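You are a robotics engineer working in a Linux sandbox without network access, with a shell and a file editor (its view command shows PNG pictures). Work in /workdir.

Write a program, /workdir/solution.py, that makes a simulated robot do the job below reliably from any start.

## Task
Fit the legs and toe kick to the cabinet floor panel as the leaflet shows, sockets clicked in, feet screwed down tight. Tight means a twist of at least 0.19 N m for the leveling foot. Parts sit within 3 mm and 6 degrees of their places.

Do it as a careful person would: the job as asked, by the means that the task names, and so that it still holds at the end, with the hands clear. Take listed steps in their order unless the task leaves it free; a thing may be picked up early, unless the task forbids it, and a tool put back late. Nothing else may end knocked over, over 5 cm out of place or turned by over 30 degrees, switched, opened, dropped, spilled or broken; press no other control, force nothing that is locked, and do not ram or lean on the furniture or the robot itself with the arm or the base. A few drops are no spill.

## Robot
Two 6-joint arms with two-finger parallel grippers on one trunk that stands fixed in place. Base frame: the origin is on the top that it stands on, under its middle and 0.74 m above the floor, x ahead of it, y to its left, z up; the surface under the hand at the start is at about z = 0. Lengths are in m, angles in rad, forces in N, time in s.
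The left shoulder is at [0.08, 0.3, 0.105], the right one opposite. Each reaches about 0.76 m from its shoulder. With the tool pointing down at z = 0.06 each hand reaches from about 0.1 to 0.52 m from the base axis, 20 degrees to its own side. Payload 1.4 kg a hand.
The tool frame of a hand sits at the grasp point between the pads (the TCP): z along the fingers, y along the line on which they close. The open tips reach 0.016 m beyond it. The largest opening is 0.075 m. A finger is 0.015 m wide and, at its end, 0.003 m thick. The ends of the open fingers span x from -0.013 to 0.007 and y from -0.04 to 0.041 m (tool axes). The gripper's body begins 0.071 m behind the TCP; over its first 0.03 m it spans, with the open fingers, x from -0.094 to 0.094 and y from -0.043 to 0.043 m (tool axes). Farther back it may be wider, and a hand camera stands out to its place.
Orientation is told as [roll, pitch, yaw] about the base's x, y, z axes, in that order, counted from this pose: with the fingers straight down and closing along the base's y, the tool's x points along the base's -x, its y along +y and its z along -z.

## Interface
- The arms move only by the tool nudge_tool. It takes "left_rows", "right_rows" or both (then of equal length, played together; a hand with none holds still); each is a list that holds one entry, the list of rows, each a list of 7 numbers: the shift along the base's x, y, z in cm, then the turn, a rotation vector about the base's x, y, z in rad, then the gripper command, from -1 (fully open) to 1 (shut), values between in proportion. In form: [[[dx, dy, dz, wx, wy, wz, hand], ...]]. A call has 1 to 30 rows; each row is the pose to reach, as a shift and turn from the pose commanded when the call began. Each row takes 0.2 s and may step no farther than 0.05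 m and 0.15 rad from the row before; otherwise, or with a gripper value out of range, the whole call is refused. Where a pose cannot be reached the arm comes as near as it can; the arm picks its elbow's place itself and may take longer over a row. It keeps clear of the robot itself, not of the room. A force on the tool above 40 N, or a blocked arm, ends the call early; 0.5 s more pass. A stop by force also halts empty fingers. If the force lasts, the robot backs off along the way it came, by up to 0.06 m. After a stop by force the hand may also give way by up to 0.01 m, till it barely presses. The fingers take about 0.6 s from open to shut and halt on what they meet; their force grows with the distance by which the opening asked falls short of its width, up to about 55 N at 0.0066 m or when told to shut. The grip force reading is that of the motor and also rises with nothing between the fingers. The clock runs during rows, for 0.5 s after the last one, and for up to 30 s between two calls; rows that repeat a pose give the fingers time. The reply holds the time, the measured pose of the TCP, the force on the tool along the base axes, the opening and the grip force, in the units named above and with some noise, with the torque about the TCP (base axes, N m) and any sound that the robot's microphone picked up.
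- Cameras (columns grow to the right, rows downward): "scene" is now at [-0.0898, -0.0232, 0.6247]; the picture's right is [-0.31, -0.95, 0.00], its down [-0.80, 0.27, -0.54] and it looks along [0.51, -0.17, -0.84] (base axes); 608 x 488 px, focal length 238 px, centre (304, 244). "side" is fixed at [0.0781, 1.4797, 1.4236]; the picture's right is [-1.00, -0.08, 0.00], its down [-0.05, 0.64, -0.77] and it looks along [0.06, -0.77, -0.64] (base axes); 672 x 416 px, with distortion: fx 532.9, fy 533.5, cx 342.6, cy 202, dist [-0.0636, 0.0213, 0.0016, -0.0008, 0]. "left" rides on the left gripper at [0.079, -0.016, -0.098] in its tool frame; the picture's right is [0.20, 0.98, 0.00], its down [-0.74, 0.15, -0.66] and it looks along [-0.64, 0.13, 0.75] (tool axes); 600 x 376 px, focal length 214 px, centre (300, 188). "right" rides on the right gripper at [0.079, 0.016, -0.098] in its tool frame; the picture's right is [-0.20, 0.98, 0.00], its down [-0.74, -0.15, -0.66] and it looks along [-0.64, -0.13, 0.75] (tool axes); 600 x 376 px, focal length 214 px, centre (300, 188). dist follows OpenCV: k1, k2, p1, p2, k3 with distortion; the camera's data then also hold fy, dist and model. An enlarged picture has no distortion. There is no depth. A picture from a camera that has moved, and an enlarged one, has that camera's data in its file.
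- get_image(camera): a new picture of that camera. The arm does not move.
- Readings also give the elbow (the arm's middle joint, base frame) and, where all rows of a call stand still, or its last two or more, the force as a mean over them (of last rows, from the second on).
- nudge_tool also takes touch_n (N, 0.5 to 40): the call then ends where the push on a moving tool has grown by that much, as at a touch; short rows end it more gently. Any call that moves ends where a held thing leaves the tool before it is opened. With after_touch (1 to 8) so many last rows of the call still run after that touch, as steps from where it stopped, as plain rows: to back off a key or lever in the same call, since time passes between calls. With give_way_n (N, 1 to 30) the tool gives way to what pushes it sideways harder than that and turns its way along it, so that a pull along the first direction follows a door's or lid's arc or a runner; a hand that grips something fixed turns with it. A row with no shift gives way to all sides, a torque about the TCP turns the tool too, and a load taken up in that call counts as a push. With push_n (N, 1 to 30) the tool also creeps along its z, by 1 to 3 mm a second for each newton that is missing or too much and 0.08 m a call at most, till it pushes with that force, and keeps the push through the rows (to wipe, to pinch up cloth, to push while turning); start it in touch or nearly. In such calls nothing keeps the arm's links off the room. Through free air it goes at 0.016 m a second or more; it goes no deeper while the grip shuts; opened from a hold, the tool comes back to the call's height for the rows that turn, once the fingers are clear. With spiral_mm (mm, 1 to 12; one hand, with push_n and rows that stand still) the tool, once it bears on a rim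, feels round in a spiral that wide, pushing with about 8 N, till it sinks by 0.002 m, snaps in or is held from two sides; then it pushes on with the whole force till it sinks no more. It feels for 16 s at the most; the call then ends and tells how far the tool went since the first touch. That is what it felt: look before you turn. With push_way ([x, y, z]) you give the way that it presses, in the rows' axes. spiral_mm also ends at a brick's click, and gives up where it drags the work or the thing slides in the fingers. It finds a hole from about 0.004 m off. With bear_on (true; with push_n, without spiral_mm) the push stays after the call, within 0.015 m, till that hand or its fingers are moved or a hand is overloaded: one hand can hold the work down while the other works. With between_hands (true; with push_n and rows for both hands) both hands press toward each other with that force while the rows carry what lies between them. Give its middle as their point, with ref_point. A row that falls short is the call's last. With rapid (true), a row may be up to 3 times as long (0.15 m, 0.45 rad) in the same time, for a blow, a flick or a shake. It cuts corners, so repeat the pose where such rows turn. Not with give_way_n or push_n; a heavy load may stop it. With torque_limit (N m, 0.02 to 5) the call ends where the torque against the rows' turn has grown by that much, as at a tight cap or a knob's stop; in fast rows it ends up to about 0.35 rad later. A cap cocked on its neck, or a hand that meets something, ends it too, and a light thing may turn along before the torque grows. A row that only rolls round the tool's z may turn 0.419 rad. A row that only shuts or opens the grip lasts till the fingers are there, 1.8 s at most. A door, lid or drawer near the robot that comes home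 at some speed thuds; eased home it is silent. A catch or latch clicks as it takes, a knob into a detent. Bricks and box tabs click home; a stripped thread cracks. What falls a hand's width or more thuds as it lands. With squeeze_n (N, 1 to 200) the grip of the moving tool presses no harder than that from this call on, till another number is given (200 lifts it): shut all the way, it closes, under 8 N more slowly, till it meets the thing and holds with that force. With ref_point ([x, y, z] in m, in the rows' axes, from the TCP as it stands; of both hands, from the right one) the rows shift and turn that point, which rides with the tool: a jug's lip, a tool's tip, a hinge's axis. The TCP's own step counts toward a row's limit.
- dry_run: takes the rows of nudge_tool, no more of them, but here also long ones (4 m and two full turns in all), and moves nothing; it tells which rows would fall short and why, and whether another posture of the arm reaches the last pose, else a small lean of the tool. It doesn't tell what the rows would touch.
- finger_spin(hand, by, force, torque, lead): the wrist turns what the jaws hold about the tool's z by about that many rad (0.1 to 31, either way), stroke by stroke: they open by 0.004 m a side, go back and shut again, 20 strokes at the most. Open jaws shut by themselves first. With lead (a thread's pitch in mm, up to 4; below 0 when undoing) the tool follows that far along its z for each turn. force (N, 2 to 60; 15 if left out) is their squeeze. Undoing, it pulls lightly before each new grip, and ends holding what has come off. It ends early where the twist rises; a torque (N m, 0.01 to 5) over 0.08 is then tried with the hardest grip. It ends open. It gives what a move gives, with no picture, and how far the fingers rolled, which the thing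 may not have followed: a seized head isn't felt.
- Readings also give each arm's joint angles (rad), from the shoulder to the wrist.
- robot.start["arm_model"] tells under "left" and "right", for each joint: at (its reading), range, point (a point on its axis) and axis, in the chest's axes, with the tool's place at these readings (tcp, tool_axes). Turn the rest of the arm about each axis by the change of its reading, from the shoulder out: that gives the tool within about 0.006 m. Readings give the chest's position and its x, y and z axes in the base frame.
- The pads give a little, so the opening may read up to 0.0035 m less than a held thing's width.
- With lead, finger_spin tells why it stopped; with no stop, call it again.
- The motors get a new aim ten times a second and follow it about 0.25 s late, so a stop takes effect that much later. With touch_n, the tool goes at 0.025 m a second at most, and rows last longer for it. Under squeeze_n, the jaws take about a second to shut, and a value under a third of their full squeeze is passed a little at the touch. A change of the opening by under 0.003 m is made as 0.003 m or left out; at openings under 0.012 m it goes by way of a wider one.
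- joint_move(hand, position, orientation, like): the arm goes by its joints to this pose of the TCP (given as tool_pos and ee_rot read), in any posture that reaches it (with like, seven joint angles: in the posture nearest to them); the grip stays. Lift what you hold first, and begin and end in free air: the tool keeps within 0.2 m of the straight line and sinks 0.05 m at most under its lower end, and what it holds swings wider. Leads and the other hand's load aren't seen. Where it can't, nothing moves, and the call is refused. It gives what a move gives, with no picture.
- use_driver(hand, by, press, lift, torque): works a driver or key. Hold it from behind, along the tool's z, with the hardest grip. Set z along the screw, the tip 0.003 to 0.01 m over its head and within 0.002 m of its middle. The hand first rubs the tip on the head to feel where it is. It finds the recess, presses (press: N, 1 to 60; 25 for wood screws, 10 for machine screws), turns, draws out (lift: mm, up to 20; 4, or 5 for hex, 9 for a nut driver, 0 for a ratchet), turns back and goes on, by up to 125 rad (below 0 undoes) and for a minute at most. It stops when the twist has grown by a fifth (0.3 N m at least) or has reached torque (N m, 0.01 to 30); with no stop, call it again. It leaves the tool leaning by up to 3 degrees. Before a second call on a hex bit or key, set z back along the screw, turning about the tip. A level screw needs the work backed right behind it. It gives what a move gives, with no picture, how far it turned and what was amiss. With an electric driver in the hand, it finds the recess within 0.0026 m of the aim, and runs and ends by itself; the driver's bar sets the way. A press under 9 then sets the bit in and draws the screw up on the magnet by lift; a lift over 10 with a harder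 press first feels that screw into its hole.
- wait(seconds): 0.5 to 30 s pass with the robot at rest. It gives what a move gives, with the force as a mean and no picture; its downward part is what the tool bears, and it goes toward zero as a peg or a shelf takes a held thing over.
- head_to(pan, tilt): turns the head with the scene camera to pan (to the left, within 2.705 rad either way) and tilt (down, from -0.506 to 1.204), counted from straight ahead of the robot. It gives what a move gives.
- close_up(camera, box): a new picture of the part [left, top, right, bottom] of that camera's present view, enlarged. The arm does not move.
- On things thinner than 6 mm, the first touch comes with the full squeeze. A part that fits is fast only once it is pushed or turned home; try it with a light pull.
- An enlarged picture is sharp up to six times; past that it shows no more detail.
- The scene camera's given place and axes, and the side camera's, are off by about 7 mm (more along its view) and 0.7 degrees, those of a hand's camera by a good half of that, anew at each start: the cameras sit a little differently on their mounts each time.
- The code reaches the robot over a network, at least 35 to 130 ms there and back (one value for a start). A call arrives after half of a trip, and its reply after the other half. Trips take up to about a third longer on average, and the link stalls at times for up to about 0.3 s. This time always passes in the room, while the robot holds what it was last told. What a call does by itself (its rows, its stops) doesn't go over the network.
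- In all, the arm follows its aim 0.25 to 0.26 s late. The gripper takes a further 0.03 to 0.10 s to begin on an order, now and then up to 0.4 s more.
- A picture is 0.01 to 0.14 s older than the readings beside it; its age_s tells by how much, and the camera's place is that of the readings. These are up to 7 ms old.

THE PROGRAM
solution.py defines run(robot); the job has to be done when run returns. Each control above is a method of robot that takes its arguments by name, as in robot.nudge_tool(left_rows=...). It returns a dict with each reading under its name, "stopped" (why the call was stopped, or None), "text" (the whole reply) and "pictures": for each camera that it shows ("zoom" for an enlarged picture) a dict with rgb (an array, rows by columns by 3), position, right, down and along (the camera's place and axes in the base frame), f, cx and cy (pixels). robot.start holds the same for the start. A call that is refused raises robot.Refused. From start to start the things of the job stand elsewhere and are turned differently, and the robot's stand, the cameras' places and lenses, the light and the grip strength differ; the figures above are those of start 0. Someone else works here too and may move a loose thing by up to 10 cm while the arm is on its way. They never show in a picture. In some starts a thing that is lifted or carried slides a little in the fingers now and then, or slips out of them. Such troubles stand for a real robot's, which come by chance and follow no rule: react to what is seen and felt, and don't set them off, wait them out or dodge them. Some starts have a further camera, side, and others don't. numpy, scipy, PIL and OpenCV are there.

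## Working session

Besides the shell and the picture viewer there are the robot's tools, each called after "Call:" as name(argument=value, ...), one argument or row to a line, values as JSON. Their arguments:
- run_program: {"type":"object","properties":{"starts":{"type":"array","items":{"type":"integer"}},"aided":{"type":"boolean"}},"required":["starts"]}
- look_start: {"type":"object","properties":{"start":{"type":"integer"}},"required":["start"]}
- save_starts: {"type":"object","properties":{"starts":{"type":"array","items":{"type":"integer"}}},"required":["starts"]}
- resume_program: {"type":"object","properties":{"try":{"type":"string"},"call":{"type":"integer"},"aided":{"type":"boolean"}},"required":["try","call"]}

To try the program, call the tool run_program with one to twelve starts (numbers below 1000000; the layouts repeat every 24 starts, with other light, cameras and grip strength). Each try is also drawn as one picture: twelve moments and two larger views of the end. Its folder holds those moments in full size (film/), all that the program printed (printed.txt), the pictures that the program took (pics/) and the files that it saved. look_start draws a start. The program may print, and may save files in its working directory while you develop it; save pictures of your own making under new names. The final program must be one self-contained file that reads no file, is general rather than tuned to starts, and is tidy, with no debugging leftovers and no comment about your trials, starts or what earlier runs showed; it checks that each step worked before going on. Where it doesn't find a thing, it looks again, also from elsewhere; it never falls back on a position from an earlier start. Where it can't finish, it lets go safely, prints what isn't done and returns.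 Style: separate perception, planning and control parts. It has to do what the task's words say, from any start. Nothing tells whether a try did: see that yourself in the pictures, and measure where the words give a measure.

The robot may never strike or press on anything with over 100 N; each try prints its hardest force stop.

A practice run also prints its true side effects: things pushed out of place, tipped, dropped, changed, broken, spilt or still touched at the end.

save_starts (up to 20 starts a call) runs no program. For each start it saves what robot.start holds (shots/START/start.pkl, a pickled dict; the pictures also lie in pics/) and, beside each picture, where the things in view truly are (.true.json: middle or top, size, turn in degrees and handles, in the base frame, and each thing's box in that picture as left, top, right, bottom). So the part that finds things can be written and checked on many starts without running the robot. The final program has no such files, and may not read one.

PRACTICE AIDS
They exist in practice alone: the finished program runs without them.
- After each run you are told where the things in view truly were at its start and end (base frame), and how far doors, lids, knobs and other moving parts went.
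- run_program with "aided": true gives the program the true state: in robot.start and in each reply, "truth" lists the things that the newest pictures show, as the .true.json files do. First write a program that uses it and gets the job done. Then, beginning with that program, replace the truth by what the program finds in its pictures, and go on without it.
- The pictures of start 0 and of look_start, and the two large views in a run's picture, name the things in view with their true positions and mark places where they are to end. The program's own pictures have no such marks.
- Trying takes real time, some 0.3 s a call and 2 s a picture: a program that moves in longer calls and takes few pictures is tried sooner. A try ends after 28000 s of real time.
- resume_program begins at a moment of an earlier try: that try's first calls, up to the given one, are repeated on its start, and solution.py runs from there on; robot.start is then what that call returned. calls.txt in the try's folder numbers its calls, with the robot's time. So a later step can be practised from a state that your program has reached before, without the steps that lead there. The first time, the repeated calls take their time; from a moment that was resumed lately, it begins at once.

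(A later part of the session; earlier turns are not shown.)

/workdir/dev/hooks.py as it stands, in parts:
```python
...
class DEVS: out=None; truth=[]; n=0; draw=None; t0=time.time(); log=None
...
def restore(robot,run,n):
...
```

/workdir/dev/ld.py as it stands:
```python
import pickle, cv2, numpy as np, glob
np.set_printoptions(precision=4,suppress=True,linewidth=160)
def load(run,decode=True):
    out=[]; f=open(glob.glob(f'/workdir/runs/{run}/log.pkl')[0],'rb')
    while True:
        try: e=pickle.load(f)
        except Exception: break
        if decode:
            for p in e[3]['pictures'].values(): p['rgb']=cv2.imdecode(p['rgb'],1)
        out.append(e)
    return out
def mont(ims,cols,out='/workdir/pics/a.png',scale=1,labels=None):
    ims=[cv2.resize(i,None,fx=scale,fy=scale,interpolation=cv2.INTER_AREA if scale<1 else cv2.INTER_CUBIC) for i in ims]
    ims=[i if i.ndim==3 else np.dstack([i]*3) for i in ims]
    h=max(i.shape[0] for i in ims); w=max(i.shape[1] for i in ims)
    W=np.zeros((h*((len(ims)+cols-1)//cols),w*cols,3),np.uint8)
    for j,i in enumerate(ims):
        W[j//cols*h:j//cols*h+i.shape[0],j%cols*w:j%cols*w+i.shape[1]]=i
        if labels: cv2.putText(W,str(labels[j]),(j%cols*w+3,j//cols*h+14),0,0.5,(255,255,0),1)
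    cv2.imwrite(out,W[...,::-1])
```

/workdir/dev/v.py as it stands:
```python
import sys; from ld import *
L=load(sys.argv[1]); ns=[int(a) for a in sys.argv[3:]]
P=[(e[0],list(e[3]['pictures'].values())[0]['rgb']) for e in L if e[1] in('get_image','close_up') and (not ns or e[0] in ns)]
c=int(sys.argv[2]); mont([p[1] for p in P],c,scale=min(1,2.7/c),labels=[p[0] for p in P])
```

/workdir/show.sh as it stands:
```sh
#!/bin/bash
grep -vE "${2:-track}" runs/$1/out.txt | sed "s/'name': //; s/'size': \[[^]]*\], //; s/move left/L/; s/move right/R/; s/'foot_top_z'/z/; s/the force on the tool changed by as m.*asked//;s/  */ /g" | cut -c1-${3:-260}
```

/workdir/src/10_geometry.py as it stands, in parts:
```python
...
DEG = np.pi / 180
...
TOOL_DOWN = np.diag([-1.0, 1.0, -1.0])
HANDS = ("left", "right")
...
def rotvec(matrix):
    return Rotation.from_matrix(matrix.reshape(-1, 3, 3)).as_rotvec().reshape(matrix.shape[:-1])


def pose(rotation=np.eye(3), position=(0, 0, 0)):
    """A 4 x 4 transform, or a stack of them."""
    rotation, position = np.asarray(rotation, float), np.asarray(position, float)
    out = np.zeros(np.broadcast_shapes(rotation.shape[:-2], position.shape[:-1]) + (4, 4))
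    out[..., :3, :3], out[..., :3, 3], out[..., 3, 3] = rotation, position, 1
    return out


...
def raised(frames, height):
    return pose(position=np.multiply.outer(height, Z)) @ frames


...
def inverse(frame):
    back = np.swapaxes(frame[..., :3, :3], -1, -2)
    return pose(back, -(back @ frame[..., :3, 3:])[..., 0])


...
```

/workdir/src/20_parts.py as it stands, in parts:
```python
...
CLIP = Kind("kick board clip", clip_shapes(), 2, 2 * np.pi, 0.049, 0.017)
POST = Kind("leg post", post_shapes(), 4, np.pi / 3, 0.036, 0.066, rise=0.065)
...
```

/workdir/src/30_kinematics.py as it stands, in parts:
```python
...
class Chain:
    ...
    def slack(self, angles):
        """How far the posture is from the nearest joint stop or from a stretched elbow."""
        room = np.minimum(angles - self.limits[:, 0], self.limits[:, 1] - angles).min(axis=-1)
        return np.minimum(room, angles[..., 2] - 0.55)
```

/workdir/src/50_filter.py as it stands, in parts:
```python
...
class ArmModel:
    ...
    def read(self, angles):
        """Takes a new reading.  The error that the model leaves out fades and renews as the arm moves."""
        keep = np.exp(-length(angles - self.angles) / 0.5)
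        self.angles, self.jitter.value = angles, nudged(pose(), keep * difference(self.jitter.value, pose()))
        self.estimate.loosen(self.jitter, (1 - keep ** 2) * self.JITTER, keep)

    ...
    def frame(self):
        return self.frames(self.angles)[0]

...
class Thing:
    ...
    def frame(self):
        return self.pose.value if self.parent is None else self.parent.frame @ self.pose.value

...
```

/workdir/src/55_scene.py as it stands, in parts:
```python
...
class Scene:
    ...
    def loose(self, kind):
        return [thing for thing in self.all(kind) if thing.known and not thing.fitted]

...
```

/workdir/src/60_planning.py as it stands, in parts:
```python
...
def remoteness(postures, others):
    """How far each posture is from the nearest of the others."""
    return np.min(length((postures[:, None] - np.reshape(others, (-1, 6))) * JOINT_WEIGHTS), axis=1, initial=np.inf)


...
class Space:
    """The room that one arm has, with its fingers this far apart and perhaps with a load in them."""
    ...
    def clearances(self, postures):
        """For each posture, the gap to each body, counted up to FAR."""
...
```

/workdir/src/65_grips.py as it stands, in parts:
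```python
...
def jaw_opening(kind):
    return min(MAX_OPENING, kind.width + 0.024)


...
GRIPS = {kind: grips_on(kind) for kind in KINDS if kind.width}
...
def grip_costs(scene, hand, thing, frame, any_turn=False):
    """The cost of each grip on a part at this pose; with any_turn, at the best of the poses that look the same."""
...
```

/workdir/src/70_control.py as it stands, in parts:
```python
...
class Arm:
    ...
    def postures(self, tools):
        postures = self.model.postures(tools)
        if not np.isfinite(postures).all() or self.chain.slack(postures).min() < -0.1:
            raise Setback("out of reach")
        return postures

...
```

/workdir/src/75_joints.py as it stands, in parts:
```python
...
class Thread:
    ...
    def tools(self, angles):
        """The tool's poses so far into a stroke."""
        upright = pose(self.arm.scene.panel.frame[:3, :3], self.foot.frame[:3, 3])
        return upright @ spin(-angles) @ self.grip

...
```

```bash
cd /workdir && awk -F'[][ ]' '$2>=460 && $2<=500' runs/035_start4/out.txt | grep -E "toe kick board q|floor panel q|CARRY|pushed|FITTED| at |MOVED|SETBACK|gripped" | cut -c1-170 | head -70; cd dev; python v.py 035_start4 3 470 471 474 484 485 488 489 498; python - <<'E'
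from ld import load
L=load('035_start4',False)
print([t for t in L[498][3]['truth'] if 'kick' in t['name'] or 'panel' in t['name']])
E
```

```text
[463 1277s]    pushed 12 [ 0.21  1.08 -0.17 -0.47  3.59  3.72] 
[466 1281s]     track floor panel q 0.82 n 260 s 2.9 d 0.35 [ 290 -170    0] True err [-7.3  0.2 -0.3] yaw -1.1 tilt 0/0.1
[466 1281s]     track toe kick board q 0.83 n 150 s 2.7 d 0.55 [362  81   4] True err [-2.9  0.4 -0.1] yaw -0.9 tilt 0/0.3
[466 1281s] FITTED leg post [ 0.11  0.11 -0.36  2.21 -4.11  0.63]
[466 1281s] CARRY right toe kick board [0.36 0.08 0.  ] [ 0.39 -0.17  0.03] True 3.1415315373710078 [ 15.69 -15.69  89.  ]
[470 1286s]     track floor panel q 0.82 n 137 s 11.4 d 0.33 [ 290 -168   -1] True err [-6.7  2.3 -0.7] yaw -1.2 tilt 0/0.1
[470 1286s]     track toe kick board q 0.79 n 197 s 2.1 d 0.22 [363  80   3] True err [-2.3  0.  -0.6] yaw -0.9 tilt 0/0.3
[471 1287s]     track toe kick board q 0.77 n 198 s 1.2 d 0.22 [363  81   4] True err [-2.4  0.3 -0.3] yaw -0.9 tilt 0/0.3
[473 1290s]     track floor panel q 0.82 n 133 s 4.6 d 0.31 [ 291 -170    1] True err [-5.7  0.5  0.9] yaw -1.2 tilt 0/0.2
[473 1290s]     track toe kick board q 0.68 n 208 s 7.0 d 0.18 [363  80   4] True err [-2.1 -0.4  0. ] yaw -1.0 tilt 0/0.5
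[476 1297s] gripped 0.0115 0.012
[483 1322s]     track floor panel q 0.89 n 70 s 0.8 d 0.25 [ 291 -169    0] True err [-6.3  0.6  0.5] yaw -1.2 tilt 0/0.1
[483 1322s]     track toe kick board q 0.87 n 71 s 4.6 d 0.18 [ 392 -173   67] True err [-5.2  0.  -2.7] yaw -1.2 tilt 1/0.6
[484 1324s]     track floor panel q 0.89 n 109 s 3.7 d 0.25 [ 290 -169    0] True err [-6.8  1.   0. ] yaw -1.2 tilt 0/0.1
[484 1324s]     track toe kick board q 0.88 n 71 s 0.6 d 0.18 [ 393 -174   67] True err [-4.6 -0.2 -2.6] yaw -1.3 tilt 1/0.9
[488 1335s]     track floor panel q 0.87 n 68 s 2.6 d 0.24 [ 291 -169    0] True err [-6.1  0.8  0.2] yaw -1.3 tilt 0/0.2
[488 1335s]     track toe kick board q 0.87 n 71 s 5.1 d 0.18 [ 388 -173   57] True err [-5.  -1.7 -2. ] yaw -1.1 tilt 0/0.9
[489 1337s]     track floor panel q 0.88 n 68 s 0.2 d 0.24 [ 291 -169    0] True err [-6.4  0.5  0.3] yaw -1.2 tilt 0/0.1
[489 1337s]     track toe kick board q 0.86 n 71 s 1.1 d 0.18 [ 388 -173   57] True err [-5.1 -1.6 -2.3] yaw -1.0 tilt 0/0.9
[491 1347s]    at [ -3.05  -4.29 -14.14 -17.99  13.44  -0.44]
[491 1347s]    at [ -3.05  -4.29 -14.14 -17.99  13.44  -0.44]
[495 1369s]    pushed 12 [-1.68 -5.65 -2.96 -7.72  1.81 -2.03] 
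[498 1373s]     track floor panel q 0.87 n 70 s 0.1 d 0.25 [ 291 -169    0] True err [-6.5  0.5  0.3] yaw -1.2 tilt 0/0.1
[498 1373s]    MOVED toe kick board 0.75 [-0.56  3.51 -4.7   3.78 67.12  3.  ]
[498 1373s]     track toe kick board q 0.85 n 205 s 11.3 d 0.22 [ 389 -168   21] True err [-5.8  6.8 -3.3] yaw -1.0 tilt 3/3.8
[498 1373s] FITTED toe kick board [-0.29  3.43 -4.3   2.79 66.7   2.56]
[498 1373s] SETBACK the toe kick board doesn't sit in its place 
[498 1373s] CARRY right toe kick board [ 0.39 -0.17  0.02] [ 0.39 -0.17  0.03] True 1.9690484622530555 [ 15.69 -15.69  89.  ]
[500 1375s]     track floor panel q 0.87 n 68 s 2.6 d 0.25 [ 290 -169    1] True err [-7.   0.5  0.7] yaw -1.1 tilt 0/0.0
[500 1375s]     track toe kick board q 0.85 n 202 s 12.3 d 0.22 [ 388 -165   20] True err [-6.5  9.8 -4.2] yaw -1.0 tilt 3/3.8
[{'name': 'kick board clip', 'centre': [0.367, -0.306, 0.038], 'size': [0.049, 0.076, 0.03], 'yaw': -90.0, 'tilt': 3, 'foot_top_z': [0.02, 0.055]}, {'name': 'kick board clip', 'centre': [0.368, -0.035, 0.038], 'size': [0.049, 0.076, 0.03], 'yaw': -90.0, 'tilt': 3, 'foot_top_z': [0.02, 0.055]}, {'name': 'toe kick board', 'centre': [0.397, -0.175, 0.062], 'size': [0.38, 0.012, 0.076], 'yaw': 90.0, 'tilt': 3, 'foot_top_z': [0.024, 0.1]}, {'name': 'cabinet floor panel', 'centre': [0.297, -0.17, 0.009], 'size': [0.38, 0.24, 0.018], 'yaw': -90.0, 'tilt': 0, 'foot_top_z': [0.0, 0.018]}]
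```

View /workdir/pics/a.png

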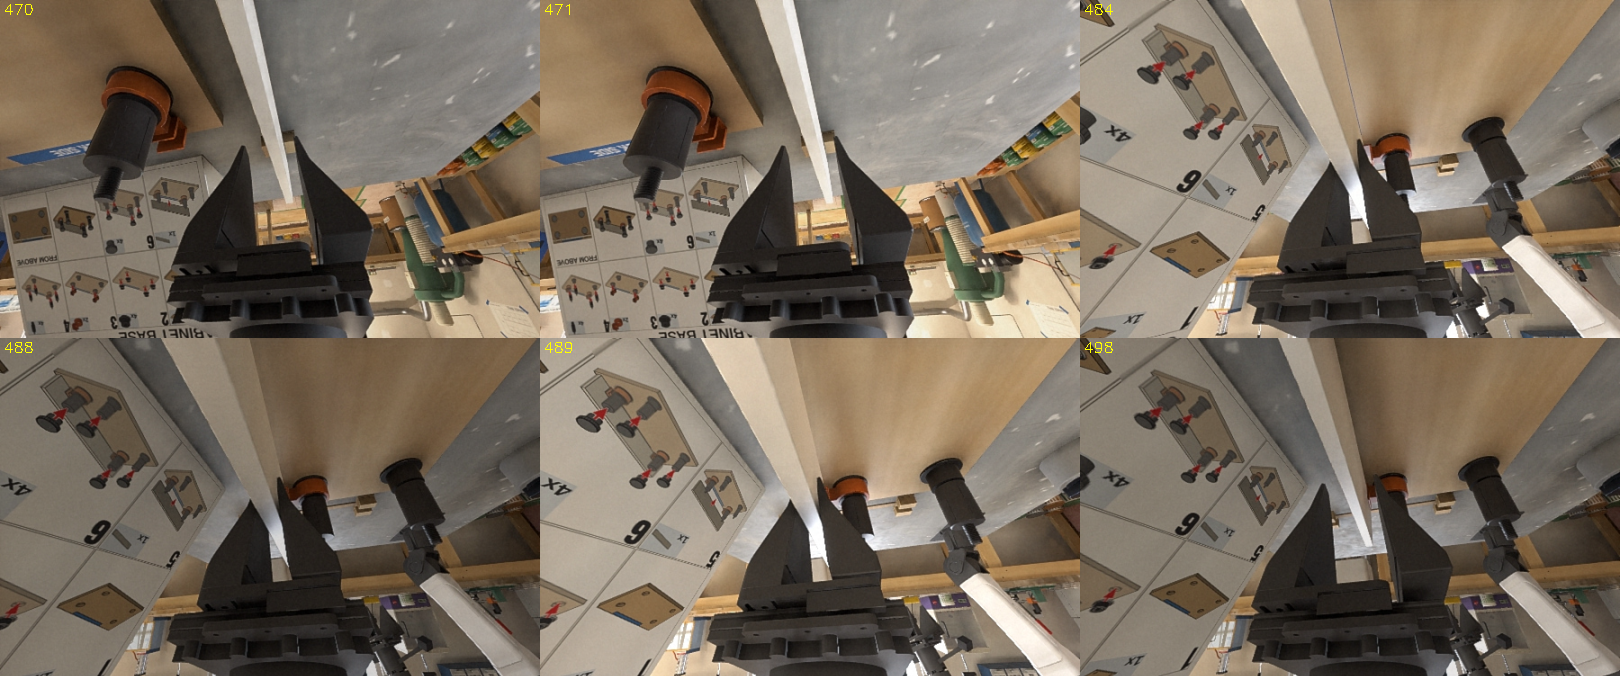

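```bash
cd /workdir && awk -F'[][ ]' '$2>=378 && $2<=400' runs/035_start0/out.txt | grep -E "leg post q.* d 0.1|floor panel q|CARRY|pushed|FITTED| at |MOVED|SETBACK|gripped|spin" | cut -c1-170 | head -40; echo; grep -n "CARRY right leveling\|CARRY left leveling" runs/035_start11/out.txt | head -2;  awk -F'[][ ]' '$2>=440 && $2<=545' runs/035_start11/out.txt | grep -E "foot q.* d 0.1|CARRY|pushed|FITTED| at |MOVED|SETBACK|gripped|spin| foot |turned" | grep -v "foot q.* d 0.[2-9]" | cut -c1-150 | tail -62
```

```text
[378 885s]   move right t 633.4 tool [ 355.6 -424.    79.3] lead [ -9  -7 -93 121 -11  -1] F [0.3, 0.1, 2.6] T [0.05, 0.09, 0.05] w 0.0597   stops so far: 1, the hardest 
[379 888s]   move right t 637.0 tool [ 353.3 -425.5   76.3] lead [ -8   0  13  -9 -15  -2] F [1.0, 0.9, 2.6] T [0.01, 0.09, -0.03] w 0.0597   stops so far: 1, the hardest
[380 890s]   move right t 638.7 tool [ 353.3 -425.5   76.3] lead [-11   4  20 -13 -15  -2] F [0.5, -0.3, 2.6] T [0.02, 0.05, -0.01] w 0.035   stops so far: 1, the hardest
[380 890s] gripped 0.035 0.036
[381 893s]   move right t 640.3 tool [ 355.4 -425.4  138.7] lead [ -15    8  268 -277  -18   -3] F [-1.3, 0.4, -2.7] T [0.05, -0.09, 0.0] w 0.035   stops so far: 1, the h
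[382 893s]     track floor panel q 0.80 n 62 s 3.6 d 0.29 [ 301 -173    0] True err [ 0.9 -3.3  0.4] yaw 1.5 tilt 0/0.2
[382 893s]     track leg post q 0.55 n 83 s 4.2 d 0.19 [ 359 -427   65] True err [10.3 -2.1 -2.2] yaw -0.2 tilt 1/3.6
[383 895s]     track leg post q 0.50 n 83 s 1.6 d 0.18 [ 359 -428   66] True err [10.  -1.6 -1.5] yaw -0.1 tilt 1/3.3
[383 895s] spin leg post 0 
[383 895s]    MOVED leg post 0.44 [  0.41  -0.22   2.97 -24.47 -47.91  17.81]
[383 895s]     track leg post q 0.57 n 127 s 2.3 d 0.18 [ 360 -428   69] True err [ 7.9 -0.5  1.4] yaw 0.8 tilt 1/0.6
[384 897s]   move right t 642.9 tool [ 359.  -304.2  147.5] lead [-386   14    7  -87 -125 -341] F [3.6, -2.0, -1.7] T [0.03, 0.01, 0.12] w 0.035   stops so far: 1, the h
[385 898s]     track floor panel q 0.80 n 161 s 0.9 d 0.24 [ 302 -172    1] True err [ 1.5 -2.3  0.6] yaw 1.4 tilt 0/0.2
[385 898s]     track leg post q 0.47 n 127 s 2.1 d 0.18 [ 361 -307   77] True err [ 5.1 -0.   0.7] yaw 1.4 tilt 3/2.9
[386 900s]     track floor panel q 0.88 n 76 s 3.9 d 0.24 [ 302 -172    1] True err [ 1.8 -2.4  0.6] yaw 1.4 tilt 0/0.2
[386 900s]     track leg post q 0.50 n 127 s 0.6 d 0.18 [ 361 -306   78] True err [5.2 0.4 1.2] yaw 1.7 tilt 3/2.8
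[387 904s]   move right t 647.0 tool [ 357.4 -303.5  113.9] lead [  -3    1 -169  164   -5   -9] F [4.7, -0.6, 2.6] T [0.02, 0.11, 0.01] w 0.035   stops so far: 1, the ha
[388 908s]   move right t 650.2 tool [ 355.2 -304.8  118.8] lead [ -5 -16  33 -31 -15  -3] F [4.8, 0.3, 1.9] T [0.02, 0.09, 0.04] w 0.035   stops so far: 1, the hardest a
[389 912s]   move right t 653.4 tool [ 357.9 -302.5  121.3] lead [-13 -17  21  -9 -15  -4] F [2.8, -0.5, 1.8] T [0.01, 0.09, 0.03] w 0.035   stops so far: 1, the hardest 
[390 912s]     track floor panel q 0.78 n 167 s 0.3 d 0.21 [ 302 -173    1] True err [ 1.7 -2.5  0.7] yaw 1.3 tilt 0/0.2
[390 912s]     track leg post q 0.48 n 127 s 1.1 d 0.18 [ 361 -305   51] True err [ 6.1 -0.4  1. ] yaw 2.0 tilt 1/1.5
[391 914s]     track floor panel q 0.88 n 96 s 3.3 d 0.21 [ 302 -172    0] True err [ 1.7 -2.4  0.4] yaw 1.4 tilt 0/0.2
[391 914s]     track leg post q 0.53 n 127 s 0.7 d 0.18 [ 361 -305   52] True err [ 5.7 -0.1  1.3] yaw 2.1 tilt 1/1.3
[392 919s]   move right t 657.9 tool [ 357.3 -304.1  112.6] lead [ -5 -19 -17  21 -14  -4] F [3.0, 0.9, 1.9] T [-0.03, 0.07, -0.05] w 0.035   stops so far: 1, the hardest
[393 922s]   move right t 659.4 tool [ 357.7 -303.2  106.8] lead [-16 -33   9  -3 -23  -7] F [0.3, 0.2, 1.8] T [0.06, 0.01, 0.04] w 0.035   stops so far: 1, the hardest a
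[393 922s]    at [-0.83  0.27 -8.62 -7.2  14.81  0.46]
[393 922s]    at [-0.83  0.27 -8.62 -7.2  14.81  0.46]
[394 926s]   move right t 661.2 tool [ 357.7 -302.8   93.7] lead [ -8  -5 -27  52  -7  -3] F [2.6, 0.3, 9.3] T [0.04, 0.01, 0.0] w 0.035   stops so far: 1, the hardest at
[395 931s]   move right t 663.4 tool [ 357.5 -302.9   93.6] lead [ -7   0  37 -24  -9   0] F [1.5, -0.2, 14.6] T [0.03, -0.23, 0.0] w 0.035   stops so far: 1, the hardest
[396 934s]   move right t 664.5 tool [ 357.6 -303.9   93.7] lead [ -5  32  56 -16 -10   0] F [3.3, -0.4, 7.5] T [0.05, 0.02, 0.02] w 0.035   stops so far: 1, the hardest 
[397 936s]   move right t 665.5 tool [ 357.7 -303.5   93.7] lead [ -5   3  27 -16  -9  -1] F [5.3, 1.3, 4.5] T [0.07, 0.01, 0.01] w 0.035   stops so far: 1, the hardest a
[397 936s]    pushed 12 [-0.24 -0.14  2.33 -8.71  5.48  0.82] 
[398 939s]   move right t 666.7 tool [ 358.3 -303.7   93.7] lead [ -4  -8  18 -13  -8   0] F [2.6, 0.4, 1.6] T [0.03, 0.1, 0.03] w 0.06   stops so far: 1, the hardest at 
[399 940s]   move right t 668.3 tool [ 358.2 -304.7  156.6] lead [  -4   -7  268 -269  -14    0] F [-1.2, 1.0, -2.4] T [0.03, -0.03, -0.05] w 0.06   stops so far: 1, the 
[400 941s]     track floor panel q 0.79 n 147 s 1.3 d 0.24 [ 301 -173    1] True err [ 1.3 -3.   0.7] yaw 1.3 tilt 0/0.1
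[400 941s] FITTED leg post [ -0.16   0.44  -0.28   1.22 -11.9    0.43]
[400 941s] CARRY right leg post [ 0.29 -0.43  0.  ] [ 0.23 -0.04  0.02] True 1.9076230626518929 [ -5.24 -19.54 -29.69]

1033:[422 1103s] CARRY right leveling foot [ 0.25 -0.44 -0.  ] [0.35 0.17 0.11] True 5.469951059821595 [ 10.47 -39.07  28.76]
[445 1166s]    pushed 7 [-2.76 -2.36  0.65  7.27 -6.21 -0.06] 
[448 1170s]     track leveling foot q 0.70 n 94 s 3.1 d 0.17 [350 165 113] True err [-4.2 -0.7 -0. ] yaw 3.4 tilt 0/0.8
[448 1170s] FITTED leveling foot [-0.05 -0.37  0.16 -2.72  5.84 -1.05]
[453 1178s]     track leveling foot q 0.72 n 91 s 1.3 d 0.16 [350 166 113] True err [-3.6  0.   0.2] yaw 3.4 tilt 0/0.3
[456 1194s]    turned 2.27 h 9.3 0.07 -0.05 
[459 1199s]     track leveling foot q 0.68 n 96 s 0.3 d 0.14 [351 166 112] True err [-4.3 -0.1  0.2] yaw 2.4 tilt 0/0.3
[459 1199s]    MOVED leg post 0.59 [ 0.57  4.22 -2.64 28.44 13.46  7.04]
[459 1199s]    MOVED kick board clip 0.55 [  1.14   0.57   1.21 -29.33  58.22 -23.72]
[459 1199s]    foot False 10.787302944559832
[461 1214s]    turned 2.27 h 10.8 0.13 0.04 
[464 1219s]     track leveling foot q 0.69 n 95 s 0.9 d 0.14 [351 166 112] True err [-2.9  0.1  0.6] yaw 0.4 tilt 0/0.4
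[464 1219s]    foot False 9.698740953379858
[466 1233s]    turned 2.27 h 9.7 0.09 -0.03 
[469 1237s]     track leveling foot q 0.69 n 95 s 0.2 d 0.14 [350 166 111] True err [-3.5  0.1  0.5] yaw -1.6 tilt 0/0.4
[469 1238s]    foot False 8.662046267063058
[471 1252s]    turned 2.27 h 8.7 0.11 0.01 
[474 1257s]     track leveling foot q 0.70 n 96 s 1.3 d 0.14 [351 165 110] True err [-2.8 -0.6  0.5] yaw -3.7 tilt 0/0.4
[474 1257s]    foot False 7.581867625415281
[476 1273s]    turned 2.27 h 7.6 0.08 -0.03 
[479 1278s]     track leveling foot q 0.71 n 96 s 0.6 d 0.14 [350 166 108] True err [-3.5  0.   0.4] yaw -4.6 tilt 0/0.4
[479 1278s]    foot False 6.593395883000744
[481 1292s]    turned 2.27 h 6.6 0.05 -0.05 
[484 1297s]     track leveling foot q 0.70 n 96 s 0.0 d 0.14 [351 166 107] True err [-3.4 -0.1  0.3] yaw 4.4 tilt 0/0.4
[484 1297s]    foot False 5.631527202443282
[486 1312s]    turned 2.27 h 5.6 0.12 0.03 
[489 1318s]     track leveling foot q 0.72 n 96 s 0.4 d 0.14 [351 166 106] True err [-3.3 -0.2 -0.3] yaw 2.3 tilt 0/0.4
[489 1318s]    foot False 4.357442061080407
[491 1335s]    turned 2.27 h 4.4 0.09 -0.01 
[494 1340s]     track leveling foot q 0.71 n 95 s 0.1 d 0.14 [350 166 105] True err [-3.5 -0.1  0.1] yaw 0.4 tilt 0/0.4
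[494 1340s]    foot False 3.340179571752824
[496 1347s]    turned 0.2 h 3.3 0.09 0.0 
[497 1350s]    turned 0.4 h 3.3 0.11 0.02 
[498 1352s]    turned 0.6 h 3.3 0.07 -0.02 
[499 1355s]    turned 0.8 h 3.3 0.21 0.12 
[500 1357s]    turned 0.99 h 3.3 0.33 0.24 
[501 1359s]    turned 1.06 h 3.3 0.41 0.32 
[504 1364s]     track leveling foot q 0.69 n 96 s 0.2 d 0.14 [350 165 105] True err [-3.5  0.6  0.7] yaw -0.7 tilt 0/0.4
[504 1364s]    foot True 2.8875925341553255
[504 1364s] SETBACK the foot jams before it is down 
[507 1367s]     track leveling foot q 0.77 n 91 s 1.0 d 0.15 [350 166 104] True err [-3.6  0.9  0.5] yaw -0.8 tilt 0/0.2
[510 1374s]    turned 0.2 h 3.0 0.37 0.25 
[511 1376s]    turned 0.26 h 3.0 0.53 0.41 
[514 1379s]     track leveling foot q 0.71 n 95 s 0.8 d 0.14 [350 166 105] True err [-3.9 -0.2  1.2] yaw 0.2 tilt 0/0.1
[514 1379s]    foot True 3.2454722372174256
[514 1379s] SETBACK the foot jams before it is down 
[517 1382s]     track leveling foot q 0.71 n 90 s 2.1 d 0.16 [350 166 105] True err [-3.8  0.1  0.6] yaw 0.2 tilt 0/0.2
[520 1389s]    turned 0.2 h 3.3 0.32 0.2 
[521 1391s]    turned 0.31 h 3.3 0.66 0.54 
[524 1394s]     track leveling foot q 0.70 n 95 s 2.9 d 0.14 [349 167 105] True err [-4.7  0.5  1. ] yaw 3.1 tilt 1/0.1
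[524 1394s]    foot True 3.5332640758883316
[524 1394s] SETBACK the foot jams before it is down 
[527 1397s]     track leveling foot q 0.69 n 90 s 1.8 d 0.16 [350 166 105] True err [-3.9  0.3  0.8] yaw 3.1 tilt 1/0.1
[530 1417s]    turned 2.44 h 3.6 0.69 0.57 
[533 1423s]     track leveling foot q 0.70 n 95 s 1.8 d 0.14 [350 166 105] True err [-4.6 -0.2  0.9] yaw -4.0 tilt 0/0.1
[533 1423s]    foot True 3.3490638024570445
[533 1423s] SETBACK the foot jams before it is down 
[536 1426s]     track leveling foot q 0.73 n 90 s 2.1 d 0.16 [350 166 105] True err [-4.5  0.1  0.5] yaw -4.1 tilt 0/0.2
[539 1434s]    turned 0.2 h 3.4 0.37 0.25 
[540 1436s]    turned 0.26 h 3.4 0.55 0.43 
[543 1439s]     track leveling foot q 0.70 n 95 s 0.5 d 0.14 [350 166 105] True err [-3.8 -0.3  1.2] yaw -4.2 tilt 0/0.1
[543 1439s]    foot True 3.4124301299042066
[543 1439s] SETBACK the foot jams before it is down 
```

```bash
cd /workdir/dev && python v.py 035_start0 3 382 383 388 389 393 394; cat replay.py | head -40; ls
```

```text
# replays the survey pictures of a run through the present perception
import sys,glob
from ld import *
exec(''.join(open(f).read() for f in sorted(glob.glob('/workdir/src/*.py'))+['/workdir/dev/hooks.py']))
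def replay(run,upto=10**9,verbose=True):
    L=load(run); st=L[0][3]; sc=Scene(st); DEVS.out=sys.stdout if verbose else open('/dev/null','w')
    for h in HANDS: View(sc,h,st['pictures'][h]).calibrate_mount()
    for n,name,kw,r,dt in L[1:]:
        DEVS.n=n; DEVS.truth=r.get('truth') or DEVS.truth
        if n>upto or not sc.missing(): break
        if name=='get_image':
            h=kw['camera']; v=View(sc,h,r['pictures'][h]); v.track_all(); v.find_missing()
    return sc
if __name__=='__main__': replay(sys.argv[1],int(sys.argv[2]))
005_start1.pk
005_start3.pk
005_start7.pk
cal1.py
e1.py
e2.py
e3.py
e4.py
ed.py
g1.py
g2.py
g3.py
g4.py
g5.py
g6.py
g7.py
g8.py
hooks.py
k1.py
k2.py
kin.py
ld.py
logw.py
mock.py
replay.py
sc.pk
sc1.py
sc2.py
sc3.py
sc4.pk
sc4.py
sc5.py
t0.py
v.py
vis0.py
x.py
```

View /workdir/pics/a.png

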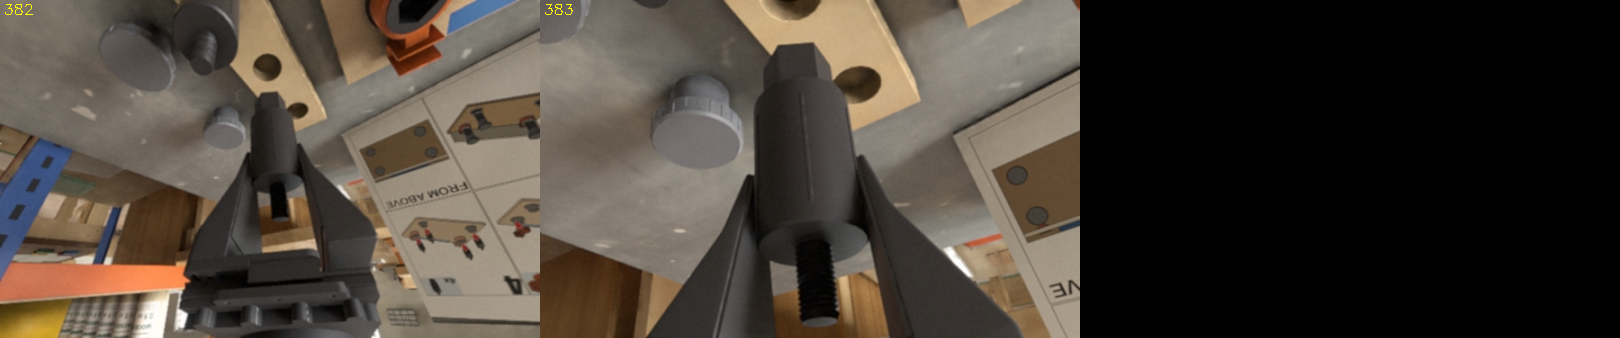

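```bash
cd /workdir && ./show.sh 035_start2 'try|mount|track| move |checkpoint|missing|turned| at |pick miss|spin|gripped' 150 | tail -62 | head -50; echo; ./show.sh 035_start9 'try|mount|track| move |checkpoint|missing|turned| at ' 150 | tail -40 | head -30
```

```text
[150 427s] REFUSED right [0.01 0.15 0.04] [1.42 0.59 1.56 0.83 1.09 1.81]
[151 427s] REFUSED right [0.01 0.15 0.04] [1.47 0.78 1.16 1.19 1.25 1.47]
[152 427s] REFUSED right [0.01 0.15 0.04] [1.42 0.7 1.37 1.01 1.07 1.6 ]
[153 428s] REFUSED right [0.01 0.16 0.04] [1.48 0.6 1.47 0.94 1.26 1.85]
[155 431s] REFUSED left [0.01 0.16 0.04] [ 1.77 -0.46 2.51 0.94 1.64 0.74]
[158 434s] CARRY left leg socket [ 0.01 0.15 -0. ] [0.22 0.14 0. ] False 8.851093378806372 [ -13.08 -3.5 -149.5 ]
[181 476s] CARRY right leg socket [0.22 0.14 0. ] [ 0.17 -0.35 0.01] True 4.5049890573469655 [ 13.08 3.5 -149.5 ]
[203 520s] FOUND leg post q 0.66 n 118 s 9.5 d 0.25 [ 228 -472 4] True err [-1.7 3.2 -1. ] yaw -0.0 tilt 0/0.1
[203 520s] FOUND leg post q 0.66 n 118 s 3.1 d 0.29 [ 298 -470 5] True err [-2.6 5. 0.1] yaw -0.0 tilt 0/0.2
[203 520s] FOUND leg post q 0.63 n 117 s 4.2 d 0.22 [ 157 -471 4] True err [-2.7 3.7 -0.2] yaw -0.0 tilt 0/0.1
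[207 536s] FOUND leg post q 0.57 n 80 s 5.1 d 0.33 [ 370 -471 4] True err [-0.2 4.4 -1. ] yaw 0.0 tilt 0/0.2
[215 569s] pushed 28 [ 0.15 0.6 -0.03 -0.26 3.18 -4.85] heard: snap
[218 573s] FITTED leg socket [ 0.32 0.14 -0.38 -3.44 3.16 -2.41]
[219 575s] REFUSED left [0.21 0.25 0.02] [ 0.98 -0.46 2.69 0.89 1.88 -1.56]
[219 575s] CARRY left kick board clip [ 0.41 0.12 -0. ] [ 0.3 -0.08 0.02] True 8.695229511452057 [ -3.49 -19.8 -19.8 ]
[222 581s] MOVED kick board clip 0.78 [-1.46 -2.25 -0.35 -0.57 1.57 -4.41]
[242 640s] pushed 12 [ 0.88 0.94 -0.56 1.04 3.48 3.16] 
[247 646s] FITTED kick board clip [ -0.17 0.98 -0.64 -9.9 10.57 -12.63]
[248 647s] REFUSED right [0.2 0.24 0.02] [1.4 0.78 1.23 0.49 2. 0.53]
[249 647s] REFUSED right [0.2 0.24 0.02] [1.37 0.94 0.87 0.84 1.89 0.55]
[249 649s] CARRY left kick board clip [ 0.21 0.25 -0. ] [0.18 0.14 0. ] False 13.624536755426679 [ -0. -0. -130.]
[256 660s] MOVED kick board clip 0.71 [ 2.05 -0.99 0.58 0.55 1.06 7.17]
[269 688s] REFUSED right [0.18 0.14 0.02] [ 1.4 0.71 1.24 1.14 1.61 -1.73]
[269 688s] CARRY right kick board clip [0.18 0.14 0. ] [ 0.3 -0.35 0.02] True 8.658770911650873 [ 0. 0. -10.]
[295 739s] pushed 12 [-0.54 -0.56 0.04 3. 2.47 -3.33] 
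[300 745s] FITTED kick board clip [-0.35 -0.38 -0.8 -4.4 7.99 14.83]
[300 745s] CARRY right leg post [ 0.37 -0.47 0. ] [ 0.3 -0.08 0.02] True 1.3685712484557835 [ -5.24 -19.54 -29.69]
[303 749s] FOUND leveling foot q 0.66 n 87 s 0.3 d 0.27 [ 363 -550 0] True err [-0.4 3.9 -0. ] yaw -2.0 tilt 0/0.1
[312 765s] MOVED leg post 0.44 [ 0.22 -0.11 3.09 -34.15 -42.07 7.83]
[326 809s] pushed 12 [ 0.57 -0.35 1.96 4. -2.23 -0.13] 
[329 814s] FITTED leg post [-0.12 -0.57 -0.21 -2.26 -5.48 -0.05]
[329 814s] CARRY right leg post [ 0.3 -0.47 0. ] [ 0.3 -0.35 0.02] True 1.9304955380206414 [ -6.98 -19.18 -39.59]
[332 820s] FOUND leveling foot q 0.55 n 89 s 0.1 d 0.29 [ 194 -588 0] True err [-1.1 1.8 0. ] yaw 3.0 tilt 0/0.0
[335 825s] FOUND leveling foot q 0.53 n 90 s 0.7 d 0.34 [ 152 -671 0] True err [-0.4 1. 0.1] yaw 4.0 tilt 0/0.1
[353 875s] pushed 12 [ 2.84 0.26 -0.81 5.45 1.12 0.67] 
[356 880s] FITTED leg post [ 0.35 -0.26 -0.34 -17.06 -3.01 -1.3 ]
[356 880s] CARRY right leg post [ 0.23 -0.47 0. ] [ 0.17 -0.08 0.02] True 1.7214017901836793 [ -5.24 -19.54 -29.69]
[368 903s] MOVED leg post 0.42 [ 1.06 -0.63 1.54 -35.98 -53.49 12.59]
[383 953s] pushed 12 [0.43 1.1 1.55 1.62 0.13 2.1 ] 
[386 957s] FITTED leg post [ 0.07 0.05 -0.44 -2.77 -1.06 0.26]
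[386 958s] SETBACK no hand can do this with the leg post 
[388 964s] FOUND leveling foot q 0.66 n 89 s 0.5 d 0.32 [ 43 -483 0] True err [-2.1 1.7 0.1] yaw 1.0 tilt 0/0.1
[388 964s] FOUND leg post q 0.63 n 120 s 1.3 d 0.29 [ 158 -473 4] True err [-2.4 2.2 -0.9] yaw 0.0 tilt 0/0.1
[388 965s] SETBACK no hand can do this with the leg post 
[390 970s] FOUND leg post q 0.73 n 119 s 1.1 d 0.35 [ 158 -473 4] True err [-2.1 2.6 -0.6] yaw 0.0 tilt 0/0.2
[390 970s] SETBACK no hand can do this with the leg post 
[392 975s] FOUND leg post q 0.62 n 119 s 1.2 d 0.33 [ 158 -472 4] True err [-2.5 2.9 -0.7] yaw -0.0 tilt 0/0.1
[392 975s] SETBACK no hand can do this with the leg post 
[394 981s] FOUND leg post q 0.71 n 119 s 0.6 d 0.29 [ 158 -472 4] True err [-2.1 3. -0.5] yaw 0.0 tilt 0/0.1
[394 981s] SETBACK no hand can do this with the leg post 

[166 437s] gripped 0.0391 0.04
[177 459s] CARRY right leg socket [0.1 0.14 0. ] [ 0.17 -0.35 0.01] True 4.800044475143851 [ 0. 0. 30.]
[184 471s] spin leg socket 0 
[193 481s] pick miss [ 0.48 1.54 0.44 4.05 2.49 -0.72] [ 0.69 1.22 7.43 9.35 -5.17 0.26]
[194 483s] pick miss [-0.03 -0.36 -3.01 -0.57 3.93 -1.89] [ 0.67 0.97 5.32 9.06 -3.2 -0.68]
[195 486s] pick miss [-0.33 -0.64 -1.63 -4.63 -2.21 -1.35] [ 0.44 0.52 4.18 6.75 -4.31 -1.36]
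[196 487s] gripped 0.0385 0.04
[205 503s] FOUND leg post q 0.75 n 110 s 6.2 d 0.24 [ 233 -470 4] True err [ 2.9 5.2 -0.8] yaw -0.0 tilt 0/0.2
[205 503s] FOUND leg post q 0.75 n 65 s 2.5 d 0.22 [ 162 -471 4] True err [ 1.8 4.4 -0.5] yaw 0.1 tilt 0/0.3
[205 503s] FOUND leg post q 0.69 n 118 s 0.8 d 0.28 [ 302 -468 4] True err [ 2.2 6.8 -0.4] yaw 0.1 tilt 0/0.1
[218 555s] pushed 28 [-0.93 0.37 -0.16 -3.28 -0.16 1.38] heard: snap
[221 559s] FITTED leg socket [ 0.17 0.06 -0.03 -1.87 2.19 -1.61]
[221 560s] CARRY left kick board clip [ 0.35 0.13 -0. ] [ 0.3 -0.08 0.02] True 8.103475368400094 [ -6.98 -19.18 -39.59]
[224 567s] MOVED kick board clip 0.31 [-2.3 -2.39 -0.01 1.17 -0.41 -4.32]
[225 568s] spin kick board clip 0.0 [0.75 0. ]
[228 575s] pick miss [-1.26 0.18 1.44 -1.84 3.41 3.57] [ -0.38 0.33 4.57 -12.49 -2.06 16.76]
[229 577s] gripped 0.0477 0.049
[247 634s] pushed 12 [ 1.78 2.06 0.46 -10.35 -2.17 20.91] 
[252 640s] spin kick board clip 0.0 [0.69 0. ]
[252 640s] FITTED kick board clip [ 0.07 0.17 -0.64 8.05 15.72 10.96]
[252 641s] CARRY right kick board clip [ 0.45 0.12 -0. ] [ 0.3 -0.35 0.02] True 18.729352786291187 [ 6.98 -39.59 19.18]
[261 659s] MOVED kick board clip 0.15 [-2.84 -1.58 -0.58 -1.59 2.19 6.64]
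[261 659s] spin kick board clip 0.0 [0.36 0. ]
[265 665s] pick miss [-0.04 1.43 6.2 7.63 -5.25 1.56] [ 0.84 1.49 10.04 8.43 -9.01 1.72]
[266 667s] pick miss [ 0.02 -0.64 -1.12 2.01 -0.7 -1.12] [ 0.86 1.04 9.26 9.43 -9.36 1.16]
[267 669s] gripped 0.0473 0.049
[268 671s] SETBACK no hand can do this with the kick board clip 
[268 671s] SETBACK no hand can do this with the kick board clip 
[268 671s] SETBACK no hand can do this with the kick board clip 
[268 671s] SETBACK no hand can do this with the kick board clip 
```

```bash
cd /workdir && cat dev/mock.py; ls runs/035_start2/ck_* | tail -30 | xargs -n1 basename | tr '\n' ' '; ls runs/035_start9/ck_* | xargs -n1 basename | tr '\n' ' '
```

```text
# planning-only rehearsal on the saved starts:  mock.py q|v START...
import sys,glob,json,pickle,os
from ld import *
exec(''.join(open(f).read() for f in sorted(glob.glob('/workdir/src/*.py'))+['/workdir/dev/hooks.py']))
def checkpoint(*a,**k): pass
def note_move(*a): pass
class FakeView:
    def __init__(s,sc): s.sc=sc
    def track_all(s): return {t:True for t in s.sc.things}
    def track(s,t,leeway=1): return True
    def find_spin(s,t): t.spin_known=True
    def find_missing(s): return np.zeros(len(CELLS),bool)
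class FR:
    Refused=KeyboardInterrupt
    def __init__(s,st): s.start=st
STAT=dict(rows=0,calls=0,hand_overs=0,slow=0.)
def send(self,aims,grip=None):
    aims=self.spaced(aims,0.045,at_least=1); T=self.chain.forward(np.vstack([self.aim,aims])); d=difference(T[1:],T[:-1])
    assert length(d[:,:3]).max()<.05 and length(d[:,3:]).max()<.15,(length(d[:,:3]).max(),length(d[:,3:]).max())
    STAT['rows']+=len(aims); STAT['calls']+=1
    self.aim=self.model.angles=aims[-1]; self.trail*=0
    if grip is not None:
        self.grip=grip
        near=min((t for t in self.scene.known() if t.kind.width),key=lambda t:length(apply(t.frame,t.kind.grip_height*Z)[0]-self.model.frame[:3,3]))
        self.model.opening=near.kind.width if grip>.99 else (1-grip)/2*.075
Arm.can_reach=lambda s,t,r: True
Arm.send=send; Arm.look=lambda s,zoom_on=None: FakeView(s.scene)
Joint.make=lambda s: s.arm.move(s.tool(0.0))
def tighten(s):
    note('sweep',s.arm.hand,round(s.sweep/DEG)); STAT.setdefault('sweeps',[]).append(round(s.sweep/DEG)); s.foot.pose.value=raised(s.foot.pose.value,-THREAD_LENGTH)
Thread.tighten=tighten
_sd=Job.set_down
def set_down(s,*a): STAT['hand_overs']+=1; _sd(s,*a)
Job.set_down=set_down
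_path=Space.path
def path(s,*a):
    t=time.time()
    try: return _path(s,*a)
    finally: STAT['slow']=round(max(STAT['slow'],time.time()-t),1)
Space.path=path
def make(s,jig=0):
    st=pickle.load(open(f'/workdir/shots/{s}/start.pkl','rb')); job=Job(FR(st)); sc=job.scene; th={}
    for f in glob.glob(f'/workdir/shots/{s}/pics/*.true.json'):
        for t in json.load(open(f))['things']: th[(t['name'],tuple(t['centre']))]=t
    post0=min(k[1] for k in th if k[0]=='leg post')
    for t in th.values():
        k={'cabinet floor panel':PANEL,'base floor':PANEL,'cabinet base leaflet':LEAFLET}.get(t['name']) or next((k for k in KINDS if k.name==t['name']),None)
        b=next((x for x in sc.missing() if x.kind is k),None)
        if b is None: continue
        b.put(None,shift(*t['centre'])@spin((t['yaw']+90)*DEG)@shift(*-k.shape.middle),np.zeros((6,6))); b.spin_known=True; b.in_stand=k in STANDS
    if not sc.panel.known: sc.panel.put(None,shift(post0[0]+.09,post0[1]+.255),np.zeros((6,6)))
    if not sc.leaflet.known: sc.leaflet.put(None,sc.panel.frame@shift(.19),np.zeros((6,6)))
    sc.calibrated=True; return job
if __name__=='__main__':
  for s in map(int,sys.argv[2:]):
    DEVS.out=sys.stdout if sys.argv[1]=='v' else open('/tmp/mock.txt','w')
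    job=make(s); t=time.time(); STAT.update(rows=0,calls=0,hand_overs=0,slow=0,sweeps=[]); miss=[t.kind.name for t in job.scene.missing()]
    for seat in job.seats:
        if not job.persist(lambda: job.complete(seat),2): break
    DEVS.out.flush(); print(s,miss,sum(x.done for x in job.seats),STAT,'%.0fs'%(time.time()-t),flush=True)
ck_0.pkl ck_118.pkl ck_148.pkl ck_16.pkl ck_218.pkl ck_247.pkl ck_300.pkl ck_329.pkl ck_356.pkl ck_386.pkl ck_388.pkl ck_390.pkl ck_392.pkl ck_394.pkl ck_396.pkl ck_398.pkl ck_400.pkl ck_402.pkl ck_404.pkl ck_46.pkl ck_76.pkl ck_81.pkl ck_0.pkl ck_109.pkl ck_137.pkl ck_16.pkl ck_221.pkl ck_252.pkl ck_268.pkl ck_49.pkl ck_78.pkl 
```

```bash
cd /workdir/dev && cat > ck.py <<'E'
# offline access to a checkpoint:  from ck import *; job=ck('035_start9',268)
import sys,glob,json,pickle,os,builtins,__main__
from ld import *
exec(''.join(open(f).read() for f in sorted(glob.glob('/workdir/src/*.py'))+['/workdir/dev/hooks.py']))
def ck(run,n):
    cwd=os.getcwd(); os.chdir('/tmp')
    class R: Refused=KeyboardInterrupt
    job,more=restore(R(),run,n); os.chdir(cwd); DEVS.out=sys.stdout; return job
def why(space,tools,rise):
    flat=tools.reshape(-1,4,4); P=space.arm.postures(raised(flat,np.array([[0],[.5],[1]])*rise))
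    sl=space.arm.chain.slack(P); g=space.clearances(P.reshape(-1,6)).reshape(3,len(flat),-1)
    return P,sl,g
E
python - <<'E'
from ck import *
job=ck('035_start9',268); sc=job.scene; seat=next(s for s in job.seats if not s.done); arm=job.arms['right']; th=arm.load
goal=sc.panel.frame@seat.on_panel
sp=Space(sc,'right',jaw_opening(CLIP),but=[th],alone=True)
for name,g in (('planned',job.carry.grip),('actual',inverse(th.pose.value))):
    P,sl,gap=why(sp,goal@g,CLIP.rise); print(name,rotvec(g[:3,:3]@TOOL_DOWN)/DEG,g[:3,3]*1e3,P[0],sl.T,np.round(1e3*gap.min(0)[0]).astype(int))
job=ck('035_start2',386); sc=job.scene; seat=next(s for s in job.seats if not s.done); th=sc.loose(POST)[0]
goal=sc.panel.frame@seat.on_panel; print(goal[:3,3],th.frame[:3,3],[ (round(1e3*x,1)) for x in sc.arms['right'].base.value[:3,3]])
for h in HANDS:
    a=grip_costs(sc,h,th,th.frame); b=grip_costs(sc,h,th,goal,True); print(h,np.isfinite(a).sum(),np.isfinite(b).sum(),np.min(a+b))
    th.spin_known=True; b=grip_costs(sc,h,th,goal,True); print(np.isfinite(b).sum(),np.min(a+b)); th.spin_known=False
    b=grip_costs(sc,h,th,goal); print(np.round(b.T[:,::2],0))
sp=Space(sc,'right',jaw_opening(POST),but=[th],alone=True)
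P,sl,gap=why(sp,goal@GRIPS[POST][0],POST.rise)
print(np.round(sl.min(0).reshape(36,9).T[:,::2],2)); print(np.round(1e3*gap.min(0).min(1).reshape(36,9).T[:,::2]).astype(int));print(gap.min(0).argmin(1).reshape(36,9).T[:,::2], gap.shape)
print(np.round(remoteness(P[0],sp.refusals).reshape(36,9).T[:,::2],2))
E
```

```text
planned [  3.49 -39.9    9.59] [-6.06 -1.07 19.67] [[-0.39 -0.49  2.61  0.39  1.24 -0.49]] [[0.45 0.52 0.61]] [25 50 50  6 50 50 10 50 50  2 50 50 50 45 39 50 50 50 43 38 43]
actual [  3.45 -39.96   9.46] [-6.18 -1.08 16.09] [[-0.39 -0.48  2.62  0.37  1.24 -0.49]] [[0.43 0.51 0.59]] [21 50 50  3 50 50  9 50 50 -2 50 50 50 45 39 50 50 50 40 36 43]Traceback (most recent call last):
  File "<stdin>", line 7, in <module>
IndexError: list index out of range
```

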